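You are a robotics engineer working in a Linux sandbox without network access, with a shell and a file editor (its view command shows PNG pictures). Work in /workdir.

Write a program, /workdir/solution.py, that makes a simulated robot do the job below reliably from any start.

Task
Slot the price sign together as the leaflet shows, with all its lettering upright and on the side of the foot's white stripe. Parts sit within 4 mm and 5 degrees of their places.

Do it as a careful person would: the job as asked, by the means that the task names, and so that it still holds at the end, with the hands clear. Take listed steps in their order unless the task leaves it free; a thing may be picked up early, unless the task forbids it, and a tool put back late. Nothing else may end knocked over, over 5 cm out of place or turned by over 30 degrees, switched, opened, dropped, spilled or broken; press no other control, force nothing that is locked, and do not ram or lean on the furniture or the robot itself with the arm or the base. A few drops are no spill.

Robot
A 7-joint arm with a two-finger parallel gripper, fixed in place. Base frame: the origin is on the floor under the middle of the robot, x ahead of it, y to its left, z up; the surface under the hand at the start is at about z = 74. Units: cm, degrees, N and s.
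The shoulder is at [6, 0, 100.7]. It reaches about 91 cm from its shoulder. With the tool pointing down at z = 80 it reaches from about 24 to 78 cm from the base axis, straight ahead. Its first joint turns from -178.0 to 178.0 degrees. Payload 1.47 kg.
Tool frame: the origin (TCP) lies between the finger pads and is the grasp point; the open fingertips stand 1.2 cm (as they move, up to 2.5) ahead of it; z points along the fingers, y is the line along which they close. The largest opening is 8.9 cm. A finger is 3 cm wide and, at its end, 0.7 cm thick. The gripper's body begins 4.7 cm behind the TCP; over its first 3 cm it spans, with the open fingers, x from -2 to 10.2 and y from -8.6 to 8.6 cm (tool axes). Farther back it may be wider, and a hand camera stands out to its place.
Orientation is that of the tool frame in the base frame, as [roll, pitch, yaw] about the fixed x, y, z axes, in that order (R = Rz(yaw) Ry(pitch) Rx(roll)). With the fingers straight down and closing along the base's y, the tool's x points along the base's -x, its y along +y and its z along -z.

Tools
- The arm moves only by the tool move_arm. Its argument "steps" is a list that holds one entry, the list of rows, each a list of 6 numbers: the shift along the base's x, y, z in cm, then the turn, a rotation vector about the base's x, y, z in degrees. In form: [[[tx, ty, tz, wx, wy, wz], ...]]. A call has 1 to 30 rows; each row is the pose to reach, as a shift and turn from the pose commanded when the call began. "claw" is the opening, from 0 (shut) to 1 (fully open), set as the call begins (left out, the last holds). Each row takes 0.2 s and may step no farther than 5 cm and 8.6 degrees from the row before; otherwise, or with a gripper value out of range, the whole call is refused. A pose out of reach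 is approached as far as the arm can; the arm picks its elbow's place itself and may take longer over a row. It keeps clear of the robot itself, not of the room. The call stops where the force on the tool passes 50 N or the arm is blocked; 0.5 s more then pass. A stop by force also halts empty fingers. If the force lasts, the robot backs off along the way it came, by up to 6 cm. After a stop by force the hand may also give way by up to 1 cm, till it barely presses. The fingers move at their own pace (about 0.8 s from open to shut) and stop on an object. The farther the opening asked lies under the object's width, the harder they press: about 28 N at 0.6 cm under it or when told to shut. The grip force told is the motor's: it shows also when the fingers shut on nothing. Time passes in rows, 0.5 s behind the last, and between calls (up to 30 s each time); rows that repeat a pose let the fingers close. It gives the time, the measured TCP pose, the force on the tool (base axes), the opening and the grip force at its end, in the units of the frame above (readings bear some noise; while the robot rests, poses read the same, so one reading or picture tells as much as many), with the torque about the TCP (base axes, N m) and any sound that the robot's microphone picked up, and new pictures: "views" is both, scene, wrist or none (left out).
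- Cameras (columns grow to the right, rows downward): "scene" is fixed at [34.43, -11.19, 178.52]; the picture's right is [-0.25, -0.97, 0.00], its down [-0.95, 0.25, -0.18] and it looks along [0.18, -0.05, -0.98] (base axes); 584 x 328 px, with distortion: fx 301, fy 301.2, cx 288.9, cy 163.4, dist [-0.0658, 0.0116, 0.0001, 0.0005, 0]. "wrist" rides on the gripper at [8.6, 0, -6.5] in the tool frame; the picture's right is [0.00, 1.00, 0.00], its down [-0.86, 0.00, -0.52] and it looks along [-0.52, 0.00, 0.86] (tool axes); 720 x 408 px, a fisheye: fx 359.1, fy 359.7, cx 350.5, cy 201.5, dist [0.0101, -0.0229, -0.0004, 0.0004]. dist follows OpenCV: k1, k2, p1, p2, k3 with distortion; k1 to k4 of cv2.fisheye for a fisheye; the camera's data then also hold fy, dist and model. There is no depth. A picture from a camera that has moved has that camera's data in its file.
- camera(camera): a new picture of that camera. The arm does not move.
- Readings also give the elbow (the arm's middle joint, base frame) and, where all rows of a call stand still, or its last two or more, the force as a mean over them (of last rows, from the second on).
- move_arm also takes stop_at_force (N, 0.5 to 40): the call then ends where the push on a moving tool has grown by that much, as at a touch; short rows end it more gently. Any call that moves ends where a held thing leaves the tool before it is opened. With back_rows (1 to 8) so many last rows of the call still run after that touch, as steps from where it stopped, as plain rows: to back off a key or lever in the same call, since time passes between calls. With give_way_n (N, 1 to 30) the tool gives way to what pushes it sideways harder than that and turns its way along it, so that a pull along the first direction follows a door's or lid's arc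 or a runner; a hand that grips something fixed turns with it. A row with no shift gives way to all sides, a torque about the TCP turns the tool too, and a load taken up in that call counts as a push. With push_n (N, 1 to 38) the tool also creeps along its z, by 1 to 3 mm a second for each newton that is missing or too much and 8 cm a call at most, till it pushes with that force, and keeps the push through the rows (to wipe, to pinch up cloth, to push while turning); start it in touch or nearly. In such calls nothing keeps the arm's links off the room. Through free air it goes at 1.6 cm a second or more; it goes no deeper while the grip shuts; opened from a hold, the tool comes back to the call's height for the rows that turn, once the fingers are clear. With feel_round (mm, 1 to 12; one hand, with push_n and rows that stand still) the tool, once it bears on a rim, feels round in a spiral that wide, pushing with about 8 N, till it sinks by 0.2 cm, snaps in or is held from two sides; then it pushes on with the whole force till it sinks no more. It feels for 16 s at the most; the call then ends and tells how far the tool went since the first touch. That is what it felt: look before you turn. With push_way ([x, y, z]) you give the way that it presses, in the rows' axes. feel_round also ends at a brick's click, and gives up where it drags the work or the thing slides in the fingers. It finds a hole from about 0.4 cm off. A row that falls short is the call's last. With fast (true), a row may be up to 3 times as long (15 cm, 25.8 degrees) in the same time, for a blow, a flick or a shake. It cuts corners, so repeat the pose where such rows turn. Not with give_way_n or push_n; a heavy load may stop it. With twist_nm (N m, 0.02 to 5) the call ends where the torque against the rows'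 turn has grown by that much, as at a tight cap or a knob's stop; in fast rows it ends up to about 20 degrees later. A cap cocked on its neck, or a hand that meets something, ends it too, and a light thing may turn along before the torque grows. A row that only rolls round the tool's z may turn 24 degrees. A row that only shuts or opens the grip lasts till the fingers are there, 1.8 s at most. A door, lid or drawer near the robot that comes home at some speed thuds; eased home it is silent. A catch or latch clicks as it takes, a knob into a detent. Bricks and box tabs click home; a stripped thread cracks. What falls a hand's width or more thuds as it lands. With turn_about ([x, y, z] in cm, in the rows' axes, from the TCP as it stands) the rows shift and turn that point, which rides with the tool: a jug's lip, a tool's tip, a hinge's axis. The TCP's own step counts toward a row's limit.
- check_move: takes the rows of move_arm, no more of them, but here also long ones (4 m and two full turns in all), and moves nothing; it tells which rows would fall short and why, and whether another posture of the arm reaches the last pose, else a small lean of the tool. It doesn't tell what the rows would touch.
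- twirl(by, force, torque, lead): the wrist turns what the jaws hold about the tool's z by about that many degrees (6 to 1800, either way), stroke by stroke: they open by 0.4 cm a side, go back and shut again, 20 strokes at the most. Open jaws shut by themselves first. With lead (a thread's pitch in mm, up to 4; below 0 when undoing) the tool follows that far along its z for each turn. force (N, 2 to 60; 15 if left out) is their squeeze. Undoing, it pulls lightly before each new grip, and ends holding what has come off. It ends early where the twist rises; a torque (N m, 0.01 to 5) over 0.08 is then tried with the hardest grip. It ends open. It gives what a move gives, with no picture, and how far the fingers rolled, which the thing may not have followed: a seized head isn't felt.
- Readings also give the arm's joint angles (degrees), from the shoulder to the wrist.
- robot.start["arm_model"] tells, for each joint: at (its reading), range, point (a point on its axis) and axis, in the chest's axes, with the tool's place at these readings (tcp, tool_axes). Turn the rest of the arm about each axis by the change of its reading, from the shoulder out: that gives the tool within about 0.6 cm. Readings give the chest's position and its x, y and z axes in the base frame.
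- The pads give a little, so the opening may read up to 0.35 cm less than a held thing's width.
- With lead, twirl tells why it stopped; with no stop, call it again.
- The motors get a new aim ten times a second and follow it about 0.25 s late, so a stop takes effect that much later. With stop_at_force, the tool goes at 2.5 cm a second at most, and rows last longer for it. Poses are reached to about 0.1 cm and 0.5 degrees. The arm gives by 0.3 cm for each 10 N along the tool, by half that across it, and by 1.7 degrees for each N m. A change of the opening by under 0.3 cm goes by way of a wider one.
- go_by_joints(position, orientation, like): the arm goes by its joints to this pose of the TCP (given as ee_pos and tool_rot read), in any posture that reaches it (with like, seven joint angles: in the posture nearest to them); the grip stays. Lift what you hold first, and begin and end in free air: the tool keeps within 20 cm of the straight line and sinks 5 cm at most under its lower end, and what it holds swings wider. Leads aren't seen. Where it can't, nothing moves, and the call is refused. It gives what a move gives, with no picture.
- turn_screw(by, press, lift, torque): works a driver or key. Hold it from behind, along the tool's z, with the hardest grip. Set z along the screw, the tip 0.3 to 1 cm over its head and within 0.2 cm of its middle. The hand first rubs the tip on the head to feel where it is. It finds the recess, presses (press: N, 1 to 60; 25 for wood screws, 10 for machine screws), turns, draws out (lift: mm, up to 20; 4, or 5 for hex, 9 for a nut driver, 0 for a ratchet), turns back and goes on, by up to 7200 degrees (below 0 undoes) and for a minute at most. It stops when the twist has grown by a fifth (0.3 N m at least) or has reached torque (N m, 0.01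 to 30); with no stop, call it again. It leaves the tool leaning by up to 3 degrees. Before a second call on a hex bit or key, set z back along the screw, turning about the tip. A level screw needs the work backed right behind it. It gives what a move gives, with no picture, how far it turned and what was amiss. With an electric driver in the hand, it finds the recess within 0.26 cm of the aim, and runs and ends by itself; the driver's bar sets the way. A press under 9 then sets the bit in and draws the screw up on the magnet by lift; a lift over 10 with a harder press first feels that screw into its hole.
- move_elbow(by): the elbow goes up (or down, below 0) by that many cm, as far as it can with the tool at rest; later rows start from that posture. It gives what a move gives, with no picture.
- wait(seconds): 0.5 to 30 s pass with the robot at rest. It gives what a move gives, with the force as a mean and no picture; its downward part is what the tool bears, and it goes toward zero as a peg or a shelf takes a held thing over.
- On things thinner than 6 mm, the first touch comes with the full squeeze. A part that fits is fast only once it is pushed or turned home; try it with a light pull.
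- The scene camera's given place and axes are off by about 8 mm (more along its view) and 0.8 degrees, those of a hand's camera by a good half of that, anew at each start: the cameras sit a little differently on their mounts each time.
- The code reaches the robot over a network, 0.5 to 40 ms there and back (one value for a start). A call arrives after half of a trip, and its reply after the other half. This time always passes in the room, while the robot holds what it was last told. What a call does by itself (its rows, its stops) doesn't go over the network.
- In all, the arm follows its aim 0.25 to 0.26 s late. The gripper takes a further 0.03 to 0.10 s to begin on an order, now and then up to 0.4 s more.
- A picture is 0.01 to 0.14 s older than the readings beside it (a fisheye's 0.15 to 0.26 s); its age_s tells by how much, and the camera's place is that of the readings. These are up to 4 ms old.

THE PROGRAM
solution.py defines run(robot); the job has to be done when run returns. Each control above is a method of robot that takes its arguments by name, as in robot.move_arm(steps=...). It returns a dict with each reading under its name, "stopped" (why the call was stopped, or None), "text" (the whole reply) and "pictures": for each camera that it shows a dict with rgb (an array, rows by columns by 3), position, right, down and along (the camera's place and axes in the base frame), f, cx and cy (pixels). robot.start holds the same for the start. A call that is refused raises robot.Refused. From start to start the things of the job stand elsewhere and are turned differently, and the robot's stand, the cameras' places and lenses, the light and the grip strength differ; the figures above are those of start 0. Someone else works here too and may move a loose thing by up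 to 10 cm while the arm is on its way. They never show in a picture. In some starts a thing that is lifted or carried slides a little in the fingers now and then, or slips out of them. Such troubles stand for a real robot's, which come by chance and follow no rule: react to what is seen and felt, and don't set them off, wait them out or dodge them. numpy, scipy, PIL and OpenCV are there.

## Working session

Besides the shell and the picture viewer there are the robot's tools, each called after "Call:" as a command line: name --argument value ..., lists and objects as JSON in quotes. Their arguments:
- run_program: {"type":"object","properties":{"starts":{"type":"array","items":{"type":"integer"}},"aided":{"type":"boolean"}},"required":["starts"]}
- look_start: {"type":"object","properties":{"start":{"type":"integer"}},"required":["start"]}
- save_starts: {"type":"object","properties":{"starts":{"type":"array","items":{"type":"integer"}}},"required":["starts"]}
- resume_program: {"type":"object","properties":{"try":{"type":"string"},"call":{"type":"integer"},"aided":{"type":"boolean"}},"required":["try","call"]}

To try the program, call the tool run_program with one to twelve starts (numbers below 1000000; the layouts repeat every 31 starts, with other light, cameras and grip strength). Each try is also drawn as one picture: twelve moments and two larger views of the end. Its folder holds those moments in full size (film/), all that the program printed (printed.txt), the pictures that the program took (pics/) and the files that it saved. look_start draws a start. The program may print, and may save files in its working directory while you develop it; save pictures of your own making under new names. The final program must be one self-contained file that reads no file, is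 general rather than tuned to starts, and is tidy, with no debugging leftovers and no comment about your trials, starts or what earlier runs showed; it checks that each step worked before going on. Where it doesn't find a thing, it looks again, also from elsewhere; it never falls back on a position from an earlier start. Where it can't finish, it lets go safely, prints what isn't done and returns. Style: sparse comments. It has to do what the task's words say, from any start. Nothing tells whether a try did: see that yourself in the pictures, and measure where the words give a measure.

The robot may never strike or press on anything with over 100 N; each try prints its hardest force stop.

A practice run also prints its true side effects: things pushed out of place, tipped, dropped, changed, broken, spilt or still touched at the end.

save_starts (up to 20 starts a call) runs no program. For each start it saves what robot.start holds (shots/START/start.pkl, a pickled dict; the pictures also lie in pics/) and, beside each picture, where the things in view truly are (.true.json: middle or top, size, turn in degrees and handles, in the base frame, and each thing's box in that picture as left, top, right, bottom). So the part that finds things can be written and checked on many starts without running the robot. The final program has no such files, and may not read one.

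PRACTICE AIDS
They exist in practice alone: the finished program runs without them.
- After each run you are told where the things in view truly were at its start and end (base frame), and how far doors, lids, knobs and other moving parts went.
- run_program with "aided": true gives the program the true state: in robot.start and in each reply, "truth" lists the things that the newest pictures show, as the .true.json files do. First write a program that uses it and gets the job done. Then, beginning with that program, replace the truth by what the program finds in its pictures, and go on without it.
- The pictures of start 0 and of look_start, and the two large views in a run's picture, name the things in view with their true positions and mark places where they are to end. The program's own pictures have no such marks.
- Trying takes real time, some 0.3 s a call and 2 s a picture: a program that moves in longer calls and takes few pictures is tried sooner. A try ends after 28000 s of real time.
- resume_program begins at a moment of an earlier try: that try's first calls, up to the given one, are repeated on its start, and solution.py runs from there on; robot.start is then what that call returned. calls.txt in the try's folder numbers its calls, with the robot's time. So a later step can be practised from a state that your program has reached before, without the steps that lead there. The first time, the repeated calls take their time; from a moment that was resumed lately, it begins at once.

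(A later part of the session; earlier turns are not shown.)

Call:
run_program --starts '[1,5,8,11,14,17,21,22,25,27,29,30]'

```text
start 1: the program ran to its end; ended at 17 s after 8 calls; force stops 0; side effects: none; picture: runs/010_start1/film.png
truly, at the start (base frame, cm): sign foot middle [61.7, -22.1, 75.4], turned -77.0 degrees; grooved upright middle [66.4, -43.3, 75.1], turned -95.0 degrees; grooved upright middle [56.2, -48.9, 75.1], turned -87.0 degrees; grooved upright middle [57.8, -59.9, 75.1], turned -77.0 degrees; blue name slat middle [60.1, 3.9, 76.9], turned -81.0 degrees; red name slat middle [49.3, 2.2, 76.9], turned -81.0 degrees; yellow name slat middle [54.7, 3.0, 76.9], turned -81.0 degrees; blue price slat middle [72.3, -0.7, 76.9], turned -91.0 degrees; red price slat middle [77.8, -0.8, 76.9], turned -91.0 degrees; yellow price slat middle [66.8, -0.7, 76.9], turned -91.0 degrees; header rail middle [45.1, -27.2, 76.2], turned -105.0 degrees; name slat rest middle [54.7, 3.0, 74.8], turned -81.0 degrees; price slat rest middle [72.3, -0.7, 74.8], turned -91.0 degrees; red line plug middle [50.0, 18.4, 74.8], turned -18.0 degrees; blue line plug middle [55.4, 18.4, 74.8], turned -18.0 degrees; yellow line plug middle [60.8, 18.4, 74.8], turned -18.0 degrees
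truly, at the end (base frame, cm): sign foot middle [61.7, -22.1, 75.4], turned -77.0 degrees; grooved upright middle [66.4, -43.3, 75.1], turned -95.0 degrees; grooved upright middle [56.2, -48.9, 75.1], turned -87.0 degrees; grooved upright middle [57.8, -59.9, 75.1], turned -77.0 degrees; blue name slat middle [60.1, 3.9, 76.9], turned -81.0 degrees; red name slat middle [49.3, 2.2, 76.9], turned -81.0 degrees; yellow name slat middle [54.7, 3.0, 76.9], turned -81.0 degrees; blue price slat middle [72.3, -0.7, 76.9], turned -91.0 degrees; red price slat middle [77.8, -0.8, 76.9], turned -91.0 degrees; yellow price slat middle [66.8, -0.7, 76.9], turned -91.0 degrees; header rail middle [45.1, -27.2, 76.2], turned -105.0 degrees; name slat rest middle [54.7, 3.0, 74.8], turned -81.0 degrees; red line plug middle [50.0, 18.4, 74.8], turned -18.0 degrees; price slat rest middle [72.3, -0.7, 74.8], turned -91.0 degrees; blue line plug middle [55.4, 18.4, 74.8], turned -18.0 degrees; yellow line plug middle [60.8, 18.4, 74.8], turned -18.0 degrees
   #1 3.1 go_b [55.99, 8.02, 105.96] [-180.0, -30.9, -0.1] [13, -15, -2, 129, -10, 35, 17] F [0.6, 0.4, -0.3] w 8.88   
   #2 4.2 move [55.99, 8.03, 106.05] [179.9, -31.0, 0.0] [13, -15, -2, 129, -10, 36, 17] F [0.0, 0.0, 0.0] w 8.88 PIC  
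   #3 6.7 go_b [53.97, -36.04, 106.0] [179.8, -30.9, 0.2] [-45, 6, 2, 103, 26, 49, -56] F [0.1, 0.2, 0.0] w 8.88   
   #4 7.9 move [53.98, -36.03, 105.99] [179.7, -30.9, 0.2] [-45, 6, 2, 103, 26, 49, -56] F [-0.15, 0.15, -0.17] w 8.88 PIC  
   #5 11.0 go_b [54.98, -27.39, 99.54] [180.0, 0.0, -90.0] [-25, 16, -4, 90, 1, 72, 59] F [-0.1, 0.6, -0.3] w 8.88   
   #6 12.1 move [55.0, -27.36, 99.41] [180.0, 0.0, -89.9] [-25, 16, -4, 91, 1, 72, 59] F [-0.06, -0.37, -0.12] w 8.88 PIC  
   #7 15.7 go_b [47.07, -6.12, 99.51] [180.0, 0.0, 69.9] [-5, -11, -2, 124, 0, 66, -77] F [0.2, 0.8, 1.0] w 8.88   
   #8 16.9 move [47.09, -6.11, 99.53] [-180.0, -0.1, 69.8] [-5, -11, -2, 124, 0, 67, -77] F [-0.11, 0.01, -0.22] w 8.88 PIC  
real seconds 24 cpu 2

start 5: the program ran to its end; ended at 17 s after 8 calls; force stops 0; side effects: none; picture: runs/010_start5/film.png
truly, at the start (base frame, cm): sign foot middle [54.1, -12.0, 75.4], turned -90.0 degrees; grooved upright middle [59.8, -31.1, 75.1], turned -86.0 degrees; grooved upright middle [58.3, -38.8, 75.1], turned -95.0 degrees; grooved upright middle [56.5, -47.2, 75.1], turned -94.0 degrees; blue name slat middle [60.9, 14.0, 76.9], turned -88.0 degrees; red name slat middle [49.9, 13.7, 76.9], turned -88.0 degrees; yellow name slat middle [55.4, 13.9, 76.9], turned -88.0 degrees; blue price slat middle [72.3, 3.4, 76.9], turned -86.0 degrees; red price slat middle [77.8, 3.8, 76.9], turned -86.0 degrees; yellow price slat middle [66.9, 3.0, 76.9], turned -86.0 degrees; header rail middle [38.0, -18.4, 76.2], turned 118.0 degrees
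truly, at the end (base frame, cm): sign foot middle [54.1, -12.0, 75.4], turned -90.0 degrees; grooved upright middle [59.8, -31.1, 75.1], turned -86.0 degrees; grooved upright middle [58.3, -38.8, 75.1], turned -95.0 degrees; grooved upright middle [56.5, -47.2, 75.1], turned -94.0 degrees; blue name slat middle [60.9, 14.0, 76.9], turned -88.0 degrees; red name slat middle [49.9, 13.7, 76.9], turned -88.0 degrees; yellow name slat middle [55.4, 13.9, 76.9], turned -88.0 degrees; blue price slat middle [72.3, 3.4, 76.9], turned -86.0 degrees; red price slat middle [77.8, 3.8, 76.9], turned -86.0 degrees; yellow price slat middle [66.9, 3.0, 76.9], turned -86.0 degrees; header rail middle [38.0, -18.4, 76.2], turned 118.0 degrees; name slat rest middle [55.4, 13.9, 74.8], turned -88.0 degrees; price slat rest middle [72.3, 3.4, 74.8], turned -86.0 degrees; red line plug middle [50.0, 28.4, 74.8], turned -18.0 degrees; blue line plug middle [55.4, 28.4, 74.8], turned -18.0 degrees; yellow line plug middle [60.8, 28.4, 74.8], turned -18.0 degrees
   #1 3.2 go_b [55.95, 8.07, 105.97] [179.9, -31.0, 0.1] [11, -15, 0, 129, -9, 35, 17] F [0.1, 1.5, -0.1] w 8.86   
   #2 4.3 move [55.95, 8.04, 105.97] [180.0, -31.0, -0.1] [11, -15, 0, 129, -9, 35, 17] F [-0.07, 0.06, -0.09] w 8.86 PIC  
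   #3 6.7 go_b [54.01, -36.06, 106.02] [-180.0, -31.2, 0.1] [-43, 6, 0, 103, 27, 50, -57] F [0.9, -0.1, -0.4] w 8.86   
   #4 7.8 move [53.99, -36.02, 106.02] [-180.0, -31.1, 0.1] [-43, 6, 0, 103, 27, 50, -57] F [-0.18, -0.3, -0.31] w 8.86 PIC  
   #5 10.9 go_b [55.01, -27.38, 99.54] [-179.8, 0.0, -89.9] [-23, 16, -6, 91, 2, 72, 59] F [-0.5, -1.1, -0.7] w 8.86   
   #6 12.1 move [55.0, -27.4, 99.54] [-179.7, 0.0, -89.9] [-23, 16, -6, 91, 2, 72, 59] F [0.04, 0.01, 0.07] w 8.86 PIC  
   #7 15.7 go_b [47.0, -6.07, 99.55] [180.0, 0.1, 69.9] [-5, -11, -2, 124, 0, 67, -77] F [0.4, 0.3, 0.6] w 8.86   
   #8 16.8 move [47.04, -6.08, 99.53] [180.0, 0.1, 70.0] [-5, -11, -2, 124, 0, 67, -77] F [0.16, 0.05, 0.03] w 8.86 PIC  
real seconds 21 cpu 2

start 8: the program ran to its end; ended at 17 s after 8 calls; force stops 0; side effects: none; picture: runs/010_start8/film.png
truly, at the start (base frame, cm): sign foot middle [65.2, -7.6, 75.4], turned -69.0 degrees; grooved upright middle [62.8, -31.0, 75.1], turned -85.0 degrees; grooved upright middle [61.7, -37.1, 75.1], turned -92.0 degrees; grooved upright middle [62.6, -43.9, 75.1], turned -82.0 degrees; blue name slat middle [60.8, 21.6, 76.9], turned -79.0 degrees; red name slat middle [49.9, 19.6, 76.9], turned -79.0 degrees; yellow name slat middle [55.3, 20.6, 76.9], turned -79.0 degrees; blue price slat middle [77.1, 13.8, 76.9], turned -86.0 degrees; red price slat middle [82.6, 14.2, 76.9], turned -86.0 degrees; yellow price slat middle [71.6, 13.4, 76.9], turned -86.0 degrees; header rail middle [47.4, -13.7, 76.2], turned -111.0 degrees
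truly, at the end (base frame, cm): sign foot middle [65.2, -7.6, 75.4], turned -69.0 degrees; grooved upright middle [62.8, -31.0, 75.1], turned -85.0 degrees; grooved upright middle [61.7, -37.1, 75.1], turned -92.0 degrees; grooved upright middle [62.6, -43.9, 75.1], turned -82.0 degrees; blue name slat middle [60.8, 21.6, 76.9], turned -79.0 degrees; red name slat middle [49.9, 19.6, 76.9], turned -79.0 degrees; yellow name slat middle [55.3, 20.6, 76.9], turned -79.0 degrees; blue price slat middle [77.1, 13.8, 76.9], turned -86.0 degrees; red price slat middle [82.6, 14.2, 76.9], turned -86.0 degrees; yellow price slat middle [71.6, 13.4, 76.9], turned -86.0 degrees; header rail middle [47.4, -13.7, 76.2], turned -111.0 degrees; name slat rest middle [55.3, 20.6, 74.8], turned -79.0 degrees; price slat rest middle [77.1, 13.8, 74.8], turned -86.0 degrees
   #1 3.3 go_b [55.99, 8.01, 106.01] [-180.0, -30.8, 0.1] [13, -15, -2, 129, -10, 36, 17] F [0.3, 0.1, 0.5] w 8.88   
   #2 4.5 move [55.99, 8.0, 106.01] [-179.9, -30.8, 0.0] [13, -15, -2, 129, -10, 36, 17] F [0.02, 0.22, -0.16] w 8.88 PIC  
   #3 6.8 go_b [53.99, -35.95, 105.99] [-179.6, -31.1, -0.1] [-43, 6, 0, 103, 27, 50, -57] F [-0.6, -0.4, -0.6] w 8.88   
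   #4 7.9 move [54.0, -36.01, 105.97] [-179.7, -31.0, -0.1] [-43, 6, 0, 102, 27, 50, -57] F [-0.12, 0.06, -0.13] w 8.88 PIC  
   #5 11.0 go_b [55.01, -27.37, 99.5] [-179.8, -0.1, -90.0] [-23, 16, -6, 91, 2, 72, 59] F [-0.7, 0.1, 0.7] w 8.88   
   #6 12.2 move [54.98, -27.37, 99.51] [-179.8, -0.1, -90.0] [-23, 16, -6, 91, 2, 72, 59] F [0.19, 0.08, -0.11] w 8.88 PIC  
   #7 15.8 go_b [47.05, -6.09, 99.52] [179.8, -0.1, 70.0] [-6, -11, -2, 124, 0, 66, -78] F [0.2, 0.0, 0.3] w 8.88   
   #8 16.9 move [47.04, -6.09, 99.5] [179.9, -0.1, 69.9] [-6, -11, -2, 124, 0, 66, -78] F [-0.15, 0.07, 0.11] w 8.88 PIC  
real seconds 20 cpu 2

start 11: the program ran to its end; ended at 17 s after 8 calls; force stops 0; side effects: none; picture: runs/010_start11/film.png
truly, at the start (base frame, cm): sign foot middle [65.5, 2.8, 75.4], turned 49.0 degrees; grooved upright middle [55.7, -18.3, 75.1], turned -98.0 degrees; grooved upright middle [62.3, -25.5, 75.1], turned -102.0 degrees; grooved upright middle [66.8, -34.3, 75.1], turned -76.0 degrees; blue name slat middle [61.2, 31.8, 76.9], turned -80.0 degrees; red name slat middle [50.3, 29.9, 76.9], turned -80.0 degrees; yellow name slat middle [55.8, 30.9, 76.9], turned -80.0 degrees; blue price slat middle [73.3, 23.4, 76.9], turned -104.0 degrees; red price slat middle [78.6, 22.1, 76.9], turned -104.0 degrees; yellow price slat middle [68.0, 24.8, 76.9], turned -104.0 degrees; header rail middle [44.1, 5.3, 76.2], turned -89.0 degrees; red line plug middle [50.0, 43.4, 74.8], turned -18.0 degrees; name slat rest middle [55.8, 30.9, 74.8], turned -80.0 degrees; blue line plug middle [55.4, 43.4, 74.8], turned -18.0 degrees
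truly, at the end (base frame, cm): sign foot middle [65.5, 2.8, 75.4], turned 49.0 degrees; grooved upright middle [55.7, -18.3, 75.1], turned -98.0 degrees; grooved upright middle [62.3, -25.5, 75.1], turned -102.0 degrees; grooved upright middle [66.8, -34.3, 75.1], turned -76.0 degrees; blue name slat middle [61.2, 31.8, 76.9], turned -80.0 degrees; red name slat middle [50.3, 29.9, 76.9], turned -80.0 degrees; yellow name slat middle [55.8, 30.9, 76.9], turned -80.0 degrees; blue price slat middle [73.3, 23.4, 76.9], turned -104.0 degrees; red price slat middle [78.6, 22.1, 76.9], turned -104.0 degrees; yellow price slat middle [68.0, 24.8, 76.9], turned -104.0 degrees; header rail middle [44.1, 5.3, 76.2], turned -89.0 degrees
   #1 3.4 go_b [56.03, 7.97, 106.01] [-179.8, -31.1, 0.0] [10, -15, 0, 129, -8, 35, 16] F [-0.3, -1.0, 0.2] w 8.85   
   #2 4.5 move [55.93, 8.01, 106.09] [-179.9, -31.1, 0.1] [10, -15, 0, 129, -8, 35, 16] F [0.08, 0.37, 0.21] w 8.85 PIC  
   #3 6.8 go_b [53.97, -35.99, 106.02] [-179.9, -31.0, 0.0] [-43, 6, 0, 103, 27, 50, -57] F [-0.1, -0.3, 0.0] w 8.85   
   #4 7.9 move [53.97, -35.99, 106.02] [180.0, -31.0, 0.0] [-43, 6, 0, 103, 27, 50, -57] F [-0.08, -0.19, -0.04] w 8.85 PIC  
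   #5 11.0 go_b [54.93, -27.41, 99.51] [-179.8, 0.1, -90.2] [-24, 16, -6, 91, 2, 72, 59] F [1.1, -0.6, 0.1] w 8.85   
   #6 12.1 move [54.94, -27.39, 99.5] [-179.8, 0.1, -90.1] [-24, 16, -6, 91, 2, 72, 59] F [0.3, 0.0, 0.07] w 8.85 PIC  
   #7 15.7 go_b [47.06, -6.08, 99.5] [-180.0, -0.1, 70.0] [-5, -11, -3, 124, 0, 67, -78] F [0.2, -0.4, 0.0] w 8.85   
   #8 16.8 move [47.06, -6.08, 99.51] [-180.0, -0.1, 70.0] [-5, -11, -3, 124, 0, 67, -78] F [-0.03, -0.1, -0.11] w 8.85 PIC  
real seconds 21 cpu 2

start 14: the program ran to its end; ended at 18 s after 8 calls; force stops 0; side effects: none; picture: runs/010_start14/film.png
truly, at the start (base frame, cm): sign foot middle [54.3, -0.1, 75.4], turned 2.0 degrees; grooved upright middle [63.7, -29.6, 75.1], turned -84.0 degrees; grooved upright middle [58.8, -35.5, 75.1], turned -96.0 degrees; grooved upright middle [66.1, -46.2, 75.1], turned -105.0 degrees; blue name slat middle [61.6, 16.3, 76.9], turned -100.0 degrees; red name slat middle [50.7, 18.2, 76.9], turned -100.0 degrees; yellow name slat middle [56.1, 17.3, 76.9], turned -100.0 degrees; blue price slat middle [74.8, 17.1, 76.9], turned -71.0 degrees; red price slat middle [80.0, 18.9, 76.9], turned -71.0 degrees; yellow price slat middle [69.6, 15.3, 76.9], turned -71.0 degrees; header rail middle [56.7, -14.7, 76.2], turned -174.0 degrees; red line plug middle [50.0, 33.4, 74.8], turned -18.0 degrees; name slat rest middle [56.1, 17.3, 74.8], turned -100.0 degrees; blue line plug middle [55.4, 33.4, 74.8], turned -18.0 degrees; yellow line plug middle [60.8, 33.4, 74.8], turned -18.0 degrees; white line plug middle [66.2, 33.4, 74.8], turned -18.0 degrees
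truly, at the end (base frame, cm): sign foot middle [54.3, -0.1, 75.4], turned 2.0 degrees; grooved upright middle [63.7, -29.6, 75.1], turned -84.0 degrees; grooved upright middle [58.8, -35.5, 75.1], turned -96.0 degrees; grooved upright middle [66.1, -46.2, 75.1], turned -105.0 degrees; blue name slat middle [61.6, 16.3, 76.9], turned -100.0 degrees; red name slat middle [50.7, 18.2, 76.9], turned -100.0 degrees; yellow name slat middle [56.1, 17.3, 76.9], turned -100.0 degrees; blue price slat middle [74.8, 17.1, 76.9], turned -71.0 degrees; red price slat middle [80.0, 18.9, 76.9], turned -71.0 degrees; yellow price slat middle [69.6, 15.3, 76.9], turned -71.0 degrees; header rail middle [56.7, -14.7, 76.2], turned -174.0 degrees; name slat rest middle [56.1, 17.3, 74.8], turned -100.0 degrees; price slat rest middle [74.8, 17.1, 74.8], turned -71.0 degrees
   #1 4.1 go_b [55.95, 8.0, 106.02] [-179.8, -30.9, -0.1] [7, -15, 3, 129, -7, 35, 15] F [-0.6, -0.2, -0.2] w 8.88   
   #2 5.2 move [55.96, 8.01, 106.01] [-179.9, -30.9, 0.0] [7, -15, 3, 129, -7, 35, 15] F [0.07, 0.15, -0.13] w 8.88 PIC  
   #3 7.5 go_b [53.98, -35.98, 106.0] [-179.7, -30.7, -0.3] [-43, 6, 0, 102, 27, 50, -56] F [-0.2, 1.1, -0.5] w 8.88   
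   #4 8.6 move [53.97, -35.99, 106.02] [-179.8, -30.7, -0.3] [-43, 6, 0, 102, 26, 50, -56] F [-0.02, -0.18, -0.25] w 8.88 PIC  
   #5 11.7 go_b [54.96, -27.43, 99.51] [-179.7, 0.2, -90.0] [-24, 16, -6, 91, 2, 72, 59] F [1.4, -0.5, 0.6] w 8.88   
   #6 12.8 move [54.97, -27.43, 99.5] [-179.7, 0.2, -89.9] [-24, 16, -6, 91, 2, 72, 59] F [0.31, -0.25, 0.21] w 8.88 PIC  
   #7 16.4 go_b [47.08, -6.09, 99.56] [179.7, -0.1, 70.1] [-5, -11, -3, 124, 0, 66, -78] F [0.0, -0.3, -0.3] w 8.88   
   #8 17.6 move [47.07, -6.07, 99.48] [179.8, -0.1, 70.0] [-5, -11, -3, 124, 0, 66, -77] F [-0.31, 0.06, -0.02] w 8.88 PIC  
real seconds 28 cpu 2

start 17: the program ran to its end; ended at 17 s after 8 calls; force stops 0; side effects: none; picture: runs/010_start17/film.png
truly, at the start (base frame, cm): sign foot middle [60.0, -17.3, 75.4], turned -89.0 degrees; grooved upright middle [57.6, -38.3, 75.1], turned -81.0 degrees; grooved upright middle [57.4, -47.1, 75.1], turned -89.0 degrees; grooved upright middle [60.0, -52.7, 75.1], turned -84.0 degrees; blue name slat middle [49.5, -1.4, 76.9], turned -98.0 degrees; red name slat middle [38.6, 0.1, 76.9], turned -98.0 degrees; yellow name slat middle [44.0, -0.7, 76.9], turned -98.0 degrees; blue price slat middle [74.7, 5.9, 76.9], turned -76.0 degrees; red price slat middle [80.0, 7.3, 76.9], turned -76.0 degrees; yellow price slat middle [69.4, 4.6, 76.9], turned -76.0 degrees; header rail middle [38.4, -28.2, 76.2], turned 61.0 degrees; name slat rest middle [44.0, -0.7, 74.8], turned -98.0 degrees
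truly, at the end (base frame, cm): sign foot middle [60.0, -17.3, 75.4], turned -89.0 degrees; grooved upright middle [57.6, -38.3, 75.1], turned -81.0 degrees; grooved upright middle [57.4, -47.1, 75.1], turned -89.0 degrees; grooved upright middle [60.0, -52.7, 75.1], turned -84.0 degrees; blue name slat middle [49.5, -1.4, 76.9], turned -98.0 degrees; red name slat middle [38.6, 0.1, 76.9], turned -98.0 degrees; yellow name slat middle [44.0, -0.7, 76.9], turned -98.0 degrees; blue price slat middle [74.7, 5.9, 76.9], turned -76.0 degrees; red price slat middle [80.0, 7.3, 76.9], turned -76.0 degrees; yellow price slat middle [69.4, 4.6, 76.9], turned -76.0 degrees; header rail middle [38.4, -28.2, 76.2], turned 61.0 degrees; name slat rest middle [44.0, -0.7, 74.8], turned -98.0 degrees; red line plug middle [50.0, 23.4, 74.8], turned -18.0 degrees; price slat rest middle [74.7, 5.9, 74.8], turned -76.0 degrees; blue line plug middle [55.4, 23.4, 74.8], turned -18.0 degrees; yellow line plug middle [60.8, 23.4, 74.8], turned -18.0 degrees
   #1 3.4 go_b [55.95, 8.07, 105.95] [179.9, -31.2, 0.2] [12, -15, -1, 130, -10, 35, 17] F [0.3, -0.6, -0.3] w 8.89   
   #2 4.5 move [55.94, 8.03, 105.96] [-179.9, -31.2, 0.0] [12, -15, -1, 130, -10, 35, 17] F [0.37, 0.01, -0.04] w 8.89 PIC  
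   #3 6.8 go_b [53.99, -36.06, 105.98] [-180.0, -30.9, -0.1] [-44, 6, 1, 102, 27, 50, -56] F [0.1, -0.1, 0.6] w 8.89   
   #4 7.9 move [53.99, -36.06, 105.97] [-180.0, -30.9, 0.0] [-44, 6, 1, 103, 27, 50, -56] F [0.24, 0.07, -0.09] w 8.89 PIC  
   #5 11.0 go_b [54.98, -27.43, 99.49] [-179.9, 0.0, -89.9] [-24, 16, -5, 90, 1, 72, 59] F [0.1, -0.2, 0.9] w 8.89   
   #6 12.2 move [54.97, -27.42, 99.5] [-179.9, 0.0, -89.9] [-24, 16, -5, 91, 1, 72, 59] F [-0.06, -0.11, -0.13] w 8.89 PIC  
   #7 15.8 go_b [47.09, -6.1, 99.49] [-179.9, -0.1, 70.2] [-6, -11, -2, 124, 0, 67, -78] F [0.3, 0.7, 1.0] w 8.89   
   #8 17.0 move [47.09, -6.11, 99.48] [-179.9, -0.1, 70.1] [-6, -11, -2, 124, 0, 67, -78] F [0.03, -0.06, -0.01] w 8.89 PIC  
real seconds 24 cpu 2

start 21: the program ran to its end; ended at 16 s after 8 calls; force stops 0; side effects: none; picture: runs/010_start21/film.png
truly, at the start (base frame, cm): sign foot middle [73.8, -17.9, 75.4], turned -94.0 degrees; grooved upright middle [65.5, -40.2, 75.1], turned -88.0 degrees; grooved upright middle [59.6, -46.7, 75.1], turned -89.0 degrees; grooved upright middle [67.2, -52.4, 75.1], turned -84.0 degrees; blue name slat middle [53.0, 7.1, 76.9], turned -93.0 degrees; red name slat middle [42.0, 7.6, 76.9], turned -93.0 degrees; yellow name slat middle [47.5, 7.4, 76.9], turned -93.0 degrees; blue price slat middle [69.5, 8.5, 76.9], turned -82.0 degrees; red price slat middle [74.9, 9.3, 76.9], turned -82.0 degrees; yellow price slat middle [64.0, 7.8, 76.9], turned -82.0 degrees; header rail middle [47.7, -26.0, 76.2], turned 41.0 degrees
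truly, at the end (base frame, cm): sign foot middle [73.8, -17.9, 75.4], turned -94.0 degrees; grooved upright middle [65.5, -40.2, 75.1], turned -88.0 degrees; grooved upright middle [59.6, -46.7, 75.1], turned -89.0 degrees; grooved upright middle [67.2, -52.4, 75.1], turned -84.0 degrees; blue name slat middle [53.0, 7.1, 76.9], turned -93.0 degrees; red name slat middle [42.0, 7.6, 76.9], turned -93.0 degrees; yellow name slat middle [47.5, 7.4, 76.9], turned -93.0 degrees; blue price slat middle [69.5, 8.5, 76.9], turned -82.0 degrees; red price slat middle [74.9, 9.3, 76.9], turned -82.0 degrees; yellow price slat middle [64.0, 7.8, 76.9], turned -82.0 degrees; header rail middle [47.7, -26.0, 76.2], turned 41.0 degrees; name slat rest middle [47.5, 7.4, 74.8], turned -93.0 degrees; price slat rest middle [69.5, 8.5, 74.8], turned -82.0 degrees; red line plug middle [50.0, 23.3, 74.8], turned -18.0 degrees; blue line plug middle [55.4, 23.3, 74.8], turned -18.0 degrees; yellow line plug middle [60.8, 23.3, 74.8], turned -18.0 degrees
   #1 2.8 go_b [55.99, 8.05, 106.01] [-179.9, -31.1, -0.1] [12, -15, -1, 129, -10, 35, 17] F [-0.3, -0.9, -0.6] w 8.89   
   #2 3.9 move [55.98, 8.04, 106.01] [-180.0, -31.1, 0.0] [12, -15, -1, 129, -10, 35, 17] F [-0.13, 0.23, 0.06] w 8.89 PIC  
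   #3 6.2 go_b [53.98, -36.06, 106.06] [179.9, -31.0, 0.0] [-42, 6, 0, 103, 27, 50, -56] F [0.4, -0.6, 0.3] w 8.89   
   #4 7.3 move [53.97, -36.01, 106.05] [179.9, -30.9, -0.1] [-42, 6, 0, 103, 27, 50, -56] F [0.08, -0.07, -0.02] w 8.89 PIC  
   #5 10.4 go_b [54.94, -27.33, 99.53] [179.8, -0.1, -90.0] [-23, 17, -6, 90, 1, 72, 59] F [-0.3, 0.0, -0.5] w 8.89   
   #6 11.6 move [54.96, -27.4, 99.5] [179.8, -0.1, -89.9] [-23, 17, -6, 90, 2, 72, 59] F [0.15, 0.19, 0.09] w 8.89 PIC  
   #7 15.2 go_b [47.1, -6.05, 99.45] [179.8, 0.0, 69.9] [-6, -11, -2, 124, 0, 66, -77] F [0.7, -0.4, -0.1] w 8.89   
   #8 16.3 move [47.12, -6.07, 99.46] [179.8, 0.0, 69.8] [-6, -11, -2, 124, 0, 66, -77] F [-0.3, 0.37, -0.14] w 8.89 PIC  
real seconds 21 cpu 2

start 22: the program ran to its end; ended at 19 s after 8 calls; force stops 0; side effects: none; picture: runs/010_start22/film.png
truly, at the start (base frame, cm): sign foot middle [54.4, -20.1, 75.4], turned 14.0 degrees; grooved upright middle [54.4, -38.0, 75.1], turned -66.0 degrees; grooved upright middle [56.0, -46.8, 75.1], turned -89.0 degrees; grooved upright middle [58.9, -55.4, 75.1], turned -105.0 degrees; blue name slat middle [52.2, 0.2, 76.9], turned -97.0 degrees; red name slat middle [41.3, 1.5, 76.9], turned -97.0 degrees; yellow name slat middle [46.7, 0.9, 76.9], turned -97.0 degrees; blue price slat middle [74.9, 4.0, 76.9], turned -80.0 degrees; red price slat middle [80.3, 5.0, 76.9], turned -80.0 degrees; yellow price slat middle [69.5, 3.0, 76.9], turned -80.0 degrees; header rail middle [75.4, -16.8, 76.2], turned -80.0 degrees; name slat rest middle [46.7, 0.9, 74.8], turned -97.0 degrees; red line plug middle [50.0, 23.4, 74.8], turned -18.0 degrees; blue line plug middle [55.4, 23.4, 74.8], turned -18.0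 degrees; yellow line plug middle [60.8, 23.4, 74.8], turned -18.0 degrees; price slat rest middle [74.9, 4.0, 74.8], turned -80.0 degrees
truly, at the end (base frame, cm): sign foot middle [54.4, -20.1, 75.4], turned 14.0 degrees; grooved upright middle [54.4, -38.0, 75.1], turned -66.0 degrees; grooved upright middle [56.0, -46.8, 75.1], turned -89.0 degrees; grooved upright middle [58.9, -55.4, 75.1], turned -105.0 degrees; blue name slat middle [52.2, 0.2, 76.9], turned -97.0 degrees; red name slat middle [41.3, 1.5, 76.9], turned -97.0 degrees; yellow name slat middle [46.7, 0.9, 76.9], turned -97.0 degrees; blue price slat middle [74.9, 4.0, 76.9], turned -80.0 degrees; red price slat middle [80.3, 5.0, 76.9], turned -80.0 degrees; yellow price slat middle [69.5, 3.0, 76.9], turned -80.0 degrees; header rail middle [75.4, -16.8, 76.2], turned -80.0 degrees; name slat rest middle [46.7, 0.9, 74.8], turned -97.0 degrees; price slat rest middle [74.9, 4.0, 74.8], turned -80.0 degrees; red line plug middle [50.0, 23.4, 74.8], turned -18.0 degrees; blue line plug middle [55.4, 23.4, 74.8], turned -18.0 degrees
   #1 4.0 go_b [55.96, 7.98, 106.02] [179.8, -31.0, 0.2] [9, -15, 0, 129, -9, 35, 16] F [0.4, 0.5, 0.0] w 8.87   
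   #2 5.2 move [55.96, 7.98, 106.02] [179.7, -31.0, 0.3] [9, -15, 0, 129, -9, 35, 16] F [0.16, 0.26, 0.54] w 8.87 PIC  
   #3 8.2 go_b [54.02, -35.89, 106.03] [-179.9, -30.8, 0.0] [-44, 6, 1, 102, 26, 50, -56] F [1.1, 0.5, -0.2] w 8.87   
   #4 10.1 move [53.98, -36.06, 105.98] [-179.8, -30.8, 0.0] [-44, 6, 1, 102, 27, 50, -56] F [-0.14, 0.1, 0.06] w 8.87 PIC  
   #5 13.1 go_b [55.0, -27.39, 99.49] [179.9, -0.2, -89.9] [-24, 17, -5, 90, 1, 72, 59] F [-0.2, -0.1, -0.3] w 8.87   
   #6 14.3 move [55.0, -27.39, 99.5] [-180.0, -0.2, -89.8] [-24, 16, -5, 90, 1, 72, 59] F [-0.37, 0.1, -0.24] w 8.87 PIC  
   #7 17.9 go_b [47.1, -6.07, 99.45] [179.9, -0.1, 69.9] [-9, -11, 1, 124, 0, 66, -78] F [0.4, -0.1, 0.7] w 8.87   
   #8 19.0 move [47.11, -6.09, 99.44] [179.9, -0.1, 69.8] [-9, -11, 1, 124, 0, 66, -78] F [-0.2, -0.12, 0.0] w 8.87 PIC  
real seconds 27 cpu 2

start 25: the program ran to its end; ended at 18 s after 8 calls; force stops 0; side effects: none; picture: runs/010_start25/film.png
truly, at the start (base frame, cm): sign foot middle [61.8, -21.8, 75.4], turned 144.0 degrees; grooved upright middle [60.5, -39.7, 75.1], turned -104.0 degrees; grooved upright middle [59.4, -47.2, 75.1], turned -93.0 degrees; grooved upright middle [59.1, -56.0, 75.1], turned -94.0 degrees; blue name slat middle [58.9, 7.3, 76.9], turned -96.0 degrees; red name slat middle [47.9, 8.5, 76.9], turned -96.0 degrees; yellow name slat middle [53.4, 7.9, 76.9], turned -96.0 degrees; blue price slat middle [73.7, 1.1, 76.9], turned -96.0 degrees; red price slat middle [79.2, 0.5, 76.9], turned -96.0 degrees; yellow price slat middle [68.2, 1.7, 76.9], turned -96.0 degrees; header rail middle [39.7, -27.3, 76.2], turned 71.0 degrees; name slat rest middle [53.4, 7.9, 74.8], turned -96.0 degrees
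truly, at the end (base frame, cm): sign foot middle [61.8, -21.8, 75.4], turned 144.0 degrees; grooved upright middle [60.5, -39.7, 75.1], turned -104.0 degrees; grooved upright middle [59.4, -47.2, 75.1], turned -93.0 degrees; grooved upright middle [59.1, -56.0, 75.1], turned -94.0 degrees; blue name slat middle [58.9, 7.3, 76.9], turned -96.0 degrees; red name slat middle [47.9, 8.5, 76.9], turned -96.0 degrees; yellow name slat middle [53.4, 7.9, 76.9], turned -96.0 degrees; blue price slat middle [73.7, 1.1, 76.9], turned -96.0 degrees; red price slat middle [79.2, 0.5, 76.9], turned -96.0 degrees; yellow price slat middle [68.2, 1.7, 76.9], turned -96.0 degrees; header rail middle [39.7, -27.3, 76.2], turned 71.0 degrees; name slat rest middle [53.4, 7.9, 74.8], turned -96.0 degrees; price slat rest middle [73.7, 1.1, 74.8], turned -96.0 degrees; red line plug middle [50.0, 23.3, 74.8], turned -18.0 degrees; blue line plug middle [55.4, 23.3, 74.8], turned -18.0 degrees; yellow line plug middle [60.8, 23.3, 74.8], turned -18.0 degrees
   #1 3.4 go_b [55.93, 8.01, 105.98] [179.8, -31.1, 0.3] [10, -15, 0, 130, -9, 35, 16] F [0.3, 0.4, -1.1] w 8.91   
   #2 4.5 move [55.94, 8.0, 106.0] [179.9, -31.1, 0.3] [10, -15, 0, 129, -9, 35, 16] F [0.17, -0.36, 0.06] w 8.91 PIC  
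   #3 7.5 go_b [53.95, -35.9, 106.0] [180.0, -31.0, 0.0] [-43, 6, 0, 103, 27, 50, -57] F [-0.5, -0.5, 0.4] w 8.91   
   #4 9.4 move [53.99, -36.0, 105.99] [180.0, -31.0, 0.0] [-43, 6, 0, 103, 27, 50, -57] F [0.03, 0.16, 0.1] w 8.91 PIC  
   #5 12.5 go_b [54.97, -27.43, 99.49] [-179.9, 0.0, -90.0] [-23, 16, -6, 90, 2, 72, 59] F [0.4, 0.1, -0.4] w 8.91   
   #6 13.6 move [54.97, -27.43, 99.49] [-179.9, 0.1, -89.9] [-23, 16, -6, 90, 2, 72, 59] F [-0.13, -0.11, -0.07] w 8.91 PIC  
   #7 17.3 go_b [47.05, -6.06, 99.51] [-179.9, -0.1, 70.0] [-5, -11, -2, 124, 0, 67, -78] F [-0.6, 0.2, 0.3] w 8.91   
   #8 18.4 move [47.07, -6.09, 99.5] [-179.9, -0.1, 69.9] [-5, -11, -2, 124, 0, 67, -77] F [0.1, -0.1, 0.02] w 8.91 PIC  
real seconds 24 cpu 2

start 27: the program ran to its end; ended at 19 s after 8 calls; force stops 0; side effects: none; picture: runs/010_start27/film.png
truly, at the start (base frame, cm): sign foot middle [63.4, 6.0, 75.4], turned 4.0 degrees; grooved upright middle [66.1, -7.4, 75.1], turned -64.0 degrees; grooved upright middle [68.3, -20.0, 75.1], turned -111.0 degrees; grooved upright middle [60.2, -35.3, 75.1], turned -54.0 degrees; blue name slat middle [56.6, 30.4, 76.9], turned -86.0 degrees; red name slat middle [45.6, 29.6, 76.9], turned -86.0 degrees; yellow name slat middle [51.1, 30.0, 76.9], turned -86.0 degrees; blue price slat middle [73.8, 23.6, 76.9], turned -76.0 degrees; red price slat middle [79.2, 24.9, 76.9], turned -76.0 degrees; yellow price slat middle [68.5, 22.2, 76.9], turned -76.0 degrees; header rail middle [37.2, 6.7, 76.2], turned 100.0 degrees
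truly, at the end (base frame, cm): sign foot middle [63.4, 6.0, 75.4], turned 4.0 degrees; grooved upright middle [66.1, -7.4, 75.1], turned -64.0 degrees; grooved upright middle [68.3, -20.0, 75.1], turned -111.0 degrees; grooved upright middle [60.2, -35.3, 75.1], turned -54.0 degrees; blue name slat middle [56.6, 30.4, 76.9], turned -86.0 degrees; red name slat middle [45.6, 29.6, 76.9], turned -86.0 degrees; yellow name slat middle [51.1, 30.0, 76.9], turned -86.0 degrees; blue price slat middle [73.8, 23.6, 76.9], turned -76.0 degrees; red price slat middle [79.2, 24.9, 76.9], turned -76.0 degrees; yellow price slat middle [68.5, 22.2, 76.9], turned -76.0 degrees; header rail middle [37.2, 6.7, 76.2], turned 100.0 degrees; name slat rest middle [51.1, 30.0, 74.8], turned -86.0 degrees
   #1 4.0 go_b [55.99, 8.04, 106.02] [-179.9, -30.8, 0.1] [10, -15, 0, 129, -9, 35, 16] F [0.8, 0.5, -0.3] w 8.92   
   #2 5.2 move [55.97, 8.05, 106.02] [180.0, -30.8, 0.2] [10, -15, 0, 129, -9, 35, 16] F [-0.14, -0.19, 0.31] w 8.92 PIC  
   #3 8.2 go_b [53.96, -35.97, 106.02] [-180.0, -30.9, -0.1] [-43, 6, 0, 103, 27, 50, -56] F [0.9, 0.6, -1.0] w 8.92   
   #4 9.3 move [53.96, -35.97, 106.02] [-180.0, -30.9, -0.1] [-43, 6, 0, 103, 27, 50, -56] F [-0.05, 0.05, -0.23] w 8.92 PIC  
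   #5 12.3 go_b [55.06, -27.28, 99.41] [179.7, -0.1, -90.0] [-23, 17, -6, 90, 1, 72, 59] F [0.2, 0.1, -0.4] w 8.92   
   #6 13.6 move [54.98, -27.33, 99.5] [179.9, 0.0, -90.0] [-23, 17, -6, 90, 1, 72, 59] F [0.1, 0.18, 0.18] w 8.92 PIC  
   #7 18.0 go_b [47.07, -6.07, 99.5] [179.8, -0.1, 70.1] [-5, -11, -2, 124, 0, 66, -78] F [-0.4, -0.2, -0.1] w 8.92   
   #8 19.1 move [47.07, -6.07, 99.5] [179.8, -0.1, 70.1] [-5, -11, -2, 124, 0, 66, -78] F [0.03, -0.18, -0.08] w 8.92 PIC  
real seconds 28 cpu 2

start 29: the program ran to its end; ended at 17 s after 8 calls; force stops 0; side effects: none; picture: runs/010_start29/film.png
truly, at the start (base frame, cm): sign foot middle [59.9, -31.4, 75.4], turned 171.0 degrees; grooved upright middle [51.4, -48.7, 75.1], turned -106.0 degrees; grooved upright middle [61.8, -56.3, 75.1], turned -84.0 degrees; grooved upright middle [51.0, -64.2, 75.1], turned -93.0 degrees; blue name slat middle [58.0, -3.2, 76.9], turned -97.0 degrees; red name slat middle [47.1, -1.8, 76.9], turned -97.0 degrees; yellow name slat middle [52.5, -2.5, 76.9], turned -97.0 degrees; blue price slat middle [69.7, -15.4, 76.9], turned -72.0 degrees; red price slat middle [75.0, -13.8, 76.9], turned -72.0 degrees; yellow price slat middle [64.5, -17.1, 76.9], turned -72.0 degrees; header rail middle [40.6, -15.8, 76.2], turned -178.0 degrees; name slat rest middle [52.5, -2.5, 74.8], turned -97.0 degrees; price slat rest middle [69.7, -15.4, 74.8], turned -72.0 degrees
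truly, at the end (base frame, cm): sign foot middle [59.9, -31.4, 75.4], turned 171.0 degrees; grooved upright middle [51.4, -48.7, 75.1], turned -106.0 degrees; grooved upright middle [61.8, -56.3, 75.1], turned -84.0 degrees; grooved upright middle [51.0, -64.2, 75.1], turned -93.0 degrees; blue name slat middle [58.0, -3.2, 76.9], turned -97.0 degrees; red name slat middle [47.1, -1.8, 76.9], turned -97.0 degrees; yellow name slat middle [52.5, -2.5, 76.9], turned -97.0 degrees; blue price slat middle [69.7, -15.4, 76.9], turned -72.0 degrees; red price slat middle [75.0, -13.8, 76.9], turned -72.0 degrees; yellow price slat middle [64.5, -17.1, 76.9], turned -72.0 degrees; header rail middle [40.6, -15.8, 76.2], turned -178.0 degrees; name slat rest middle [52.5, -2.5, 74.8], turned -97.0 degrees; red line plug middle [50.0, 13.3, 74.8], turned -18.0 degrees; blue line plug middle [55.4, 13.3, 74.8], turned -18.0 degrees; yellow line plug middle [60.8, 13.3, 74.8], turned -18.0 degrees; price slat rest middle [69.7, -15.4, 74.8], turned -72.0 degrees
   #1 3.4 go_b [55.94, 8.05, 106.01] [-179.9, -30.9, 0.0] [11, -15, 0, 129, -9, 35, 16] F [0.1, 0.3, 0.8] w 8.87   
   #2 4.5 move [56.03, 7.99, 106.02] [-179.8, -30.8, -0.1] [11, -15, 0, 129, -9, 35, 16] F [-0.02, 0.34, 0.09] w 8.87 PIC  
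   #3 7.0 go_b [54.0, -36.05, 106.01] [-179.8, -31.0, -0.2] [-44, 6, 1, 102, 27, 50, -56] F [-0.4, -1.3, -0.3] w 8.87   
   #4 8.1 move [54.0, -36.0, 106.01] [-179.8, -30.9, -0.2] [-44, 6, 1, 102, 27, 50, -56] F [-0.14, 0.01, 0.01] w 8.87 PIC  
   #5 11.2 go_b [54.93, -27.36, 99.51] [179.9, -0.1, -90.1] [-24, 16, -5, 90, 1, 72, 60] F [0.4, -0.3, 0.8] w 8.87   
   #6 12.3 move [54.94, -27.38, 99.51] [179.9, -0.1, -90.1] [-24, 16, -5, 90, 1, 72, 59] F [0.11, 0.12, -0.07] w 8.87 PIC  
   #7 15.9 go_b [47.05, -6.03, 99.53] [179.9, 0.1, 70.0] [-6, -11, -2, 124, 0, 66, -77] F [-0.4, -0.1, 0.6] w 8.87   
   #8 17.0 move [47.07, -6.05, 99.51] [179.9, 0.1, 69.9] [-6, -11, -2, 124, 0, 66, -77] F [0.13, -0.09, -0.03] w 8.87 PIC  
real seconds 23 cpu 2

start 30: the program ran to its end; ended at 17 s after 8 calls; force stops 0; side effects: none; picture: runs/010_start30/film.png
truly, at the start (base frame, cm): sign foot middle [55.7, -18.3, 75.4], turned 179.0 degrees; grooved upright middle [62.5, -31.0, 75.1], turned -112.0 degrees; grooved upright middle [60.1, -41.1, 75.1], turned -88.0 degrees; grooved upright middle [55.3, -48.4, 75.1], turned -105.0 degrees; blue name slat middle [61.7, 9.4, 76.9], turned -88.0 degrees; red name slat middle [50.7, 9.0, 76.9], turned -88.0 degrees; yellow name slat middle [56.2, 9.2, 76.9], turned -88.0 degrees; blue price slat middle [74.6, 4.6, 76.9], turned -104.0 degrees; red price slat middle [80.0, 3.3, 76.9], turned -104.0 degrees; yellow price slat middle [69.3, 5.9, 76.9], turned -104.0 degrees; header rail middle [42.0, 9.4, 76.2], turned -90.0 degrees
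truly, at the end (base frame, cm): sign foot middle [55.7, -18.3, 75.4], turned 179.0 degrees; grooved upright middle [62.5, -31.0, 75.1], turned -112.0 degrees; grooved upright middle [60.1, -41.1, 75.1], turned -88.0 degrees; grooved upright middle [55.3, -48.4, 75.1], turned -105.0 degrees; blue name slat middle [61.7, 9.4, 76.9], turned -88.0 degrees; red name slat middle [50.7, 9.0, 76.9], turned -88.0 degrees; yellow name slat middle [56.2, 9.2, 76.9], turned -88.0 degrees; blue price slat middle [74.6, 4.6, 76.9], turned -104.0 degrees; red price slat middle [80.0, 3.3, 76.9], turned -104.0 degrees; yellow price slat middle [69.3, 5.9, 76.9], turned -104.0 degrees; header rail middle [42.0, 9.4, 76.2], turned -90.0 degrees; name slat rest middle [56.2, 9.2, 74.8], turned -88.0 degrees; price slat rest middle [74.6, 4.6, 74.8], turned -104.0 degrees; red line plug middle [50.0, 28.4, 74.8], turned -18.0 degrees; blue line plug middle [55.4, 28.4, 74.8], turned -18.0 degrees; yellow line plug middle [60.8, 28.4, 74.8], turned -18.0 degrees
   #1 3.3 go_b [55.96, 8.05, 105.95] [179.8, -31.0, -0.1] [11, -15, -1, 129, -10, 35, 17] F [-0.6, -0.4, -0.3] w 8.86   
   #2 4.4 move [55.99, 8.0, 106.01] [179.9, -31.0, -0.2] [11, -15, -1, 129, -10, 35, 17] F [-0.17, 0.2, -0.16] w 8.86 PIC  
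   #3 6.7 go_b [53.98, -36.06, 106.05] [-180.0, -31.1, -0.1] [-42, 6, 0, 103, 27, 50, -57] F [-0.1, -0.8, 0.2] w 8.86   
   #4 7.9 move [53.98, -35.96, 106.02] [179.9, -31.1, 0.0] [-42, 6, 0, 103, 27, 49, -57] F [0.07, -0.07, -0.21] w 8.86 PIC  
   #5 11.0 go_b [54.96, -27.39, 99.49] [179.9, 0.2, -90.0] [-23, 17, -6, 90, 2, 72, 59] F [-0.6, 0.0, -1.3] w 8.86   
   #6 12.1 move [54.96, -27.39, 99.48] [179.9, 0.2, -89.9] [-23, 17, -6, 90, 2, 72, 59] F [0.03, 0.24, -0.12] w 8.86 PIC  
   #7 15.7 go_b [47.1, -6.05, 99.5] [179.8, 0.1, 70.0] [-5, -11, -2, 124, 0, 66, -77] F [-0.5, -1.1, 0.2] w 8.86   
   #8 16.9 move [47.09, -6.05, 99.47] [179.9, 0.1, 70.0] [-5, -11, -2, 124, 0, 66, -77] F [-0.09, 0.07, -0.1] w 8.86 PIC  
real seconds 23 cpu 2
```

```bash
cd /workdir; ls -la --time-style=full-iso runs/*/printed.txt | tail -12 | cut -c30-; cat runs/*_start1/printed.txt | cut -c1-200
```

```text
7 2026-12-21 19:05:12.220751585 +0000 runs/010_start1/printed.txt
0 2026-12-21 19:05:57.420769648 +0000 runs/010_start11/printed.txt
5 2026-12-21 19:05:15.592751552 +0000 runs/010_start14/printed.txt
7 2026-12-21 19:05:40.860751307 +0000 runs/010_start17/printed.txt
3 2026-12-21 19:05:57.476751145 +0000 runs/010_start21/printed.txt
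0 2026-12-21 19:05:14.536751563 +0000 runs/010_start22/printed.txt
1 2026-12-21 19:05:40.761544652 +0000 runs/010_start25/printed.txt
0 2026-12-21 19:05:15.532751553 +0000 runs/010_start27/printed.txt
1 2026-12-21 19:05:39.440751320 +0000 runs/010_start29/printed.txt
3 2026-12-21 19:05:38.728751327 +0000 runs/010_start30/printed.txt
6 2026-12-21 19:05:59.736751123 +0000 runs/010_start5/printed.txt
5 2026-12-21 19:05:58.584751134 +0000 runs/010_start8/printed.txt
   #1 3.1 go_b [55.99, 8.02, 105.96] [-180.0, -30.9, -0.1] [13, -15, -2, 129, -10, 35, 17] F [0.6, 0.4, -0.3] w 8.88   
   #2 4.2 move [55.99, 8.03, 106.05] [179.9, -31.0, 0.0] [13, -15, -2, 129, -10, 36, 17] F [0.0, 0.0, 0.0] w 8.88 PIC  
   #3 6.7 go_b [53.97, -36.04, 106.0] [179.8, -30.9, 0.2] [-45, 6, 2, 103, 26, 49, -56] F [0.1, 0.2, 0.0] w 8.88   
   #4 7.9 move [53.98, -36.03, 105.99] [179.7, -30.9, 0.2] [-45, 6, 2, 103, 26, 49, -56] F [-0.15, 0.15, -0.17] w 8.88 PIC  
   #5 11.0 go_b [54.98, -27.39, 99.54] [180.0, 0.0, -90.0] [-25, 16, -4, 90, 1, 72, 59] F [-0.1, 0.6, -0.3] w 8.88   
   #6 12.1 move [55.0, -27.36, 99.41] [180.0, 0.0, -89.9] [-25, 16, -4, 91, 1, 72, 59] F [-0.06, -0.37, -0.12] w 8.88 PIC  
   #7 15.7 go_b [47.07, -6.12, 99.51] [180.0, 0.0, 69.9] [-5, -11, -2, 124, 0, 66, -77] F [0.2, 0.8, 1.0] w 8.88   
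   #8 16.9 move [47.09, -6.11, 99.53] [-180.0, -0.1, 69.8] [-5, -11, -2, 124, 0, 67, -77] F [-0.11, 0.01, -0.22] w 8.88 PIC  
real seconds 24 cpu 2
```

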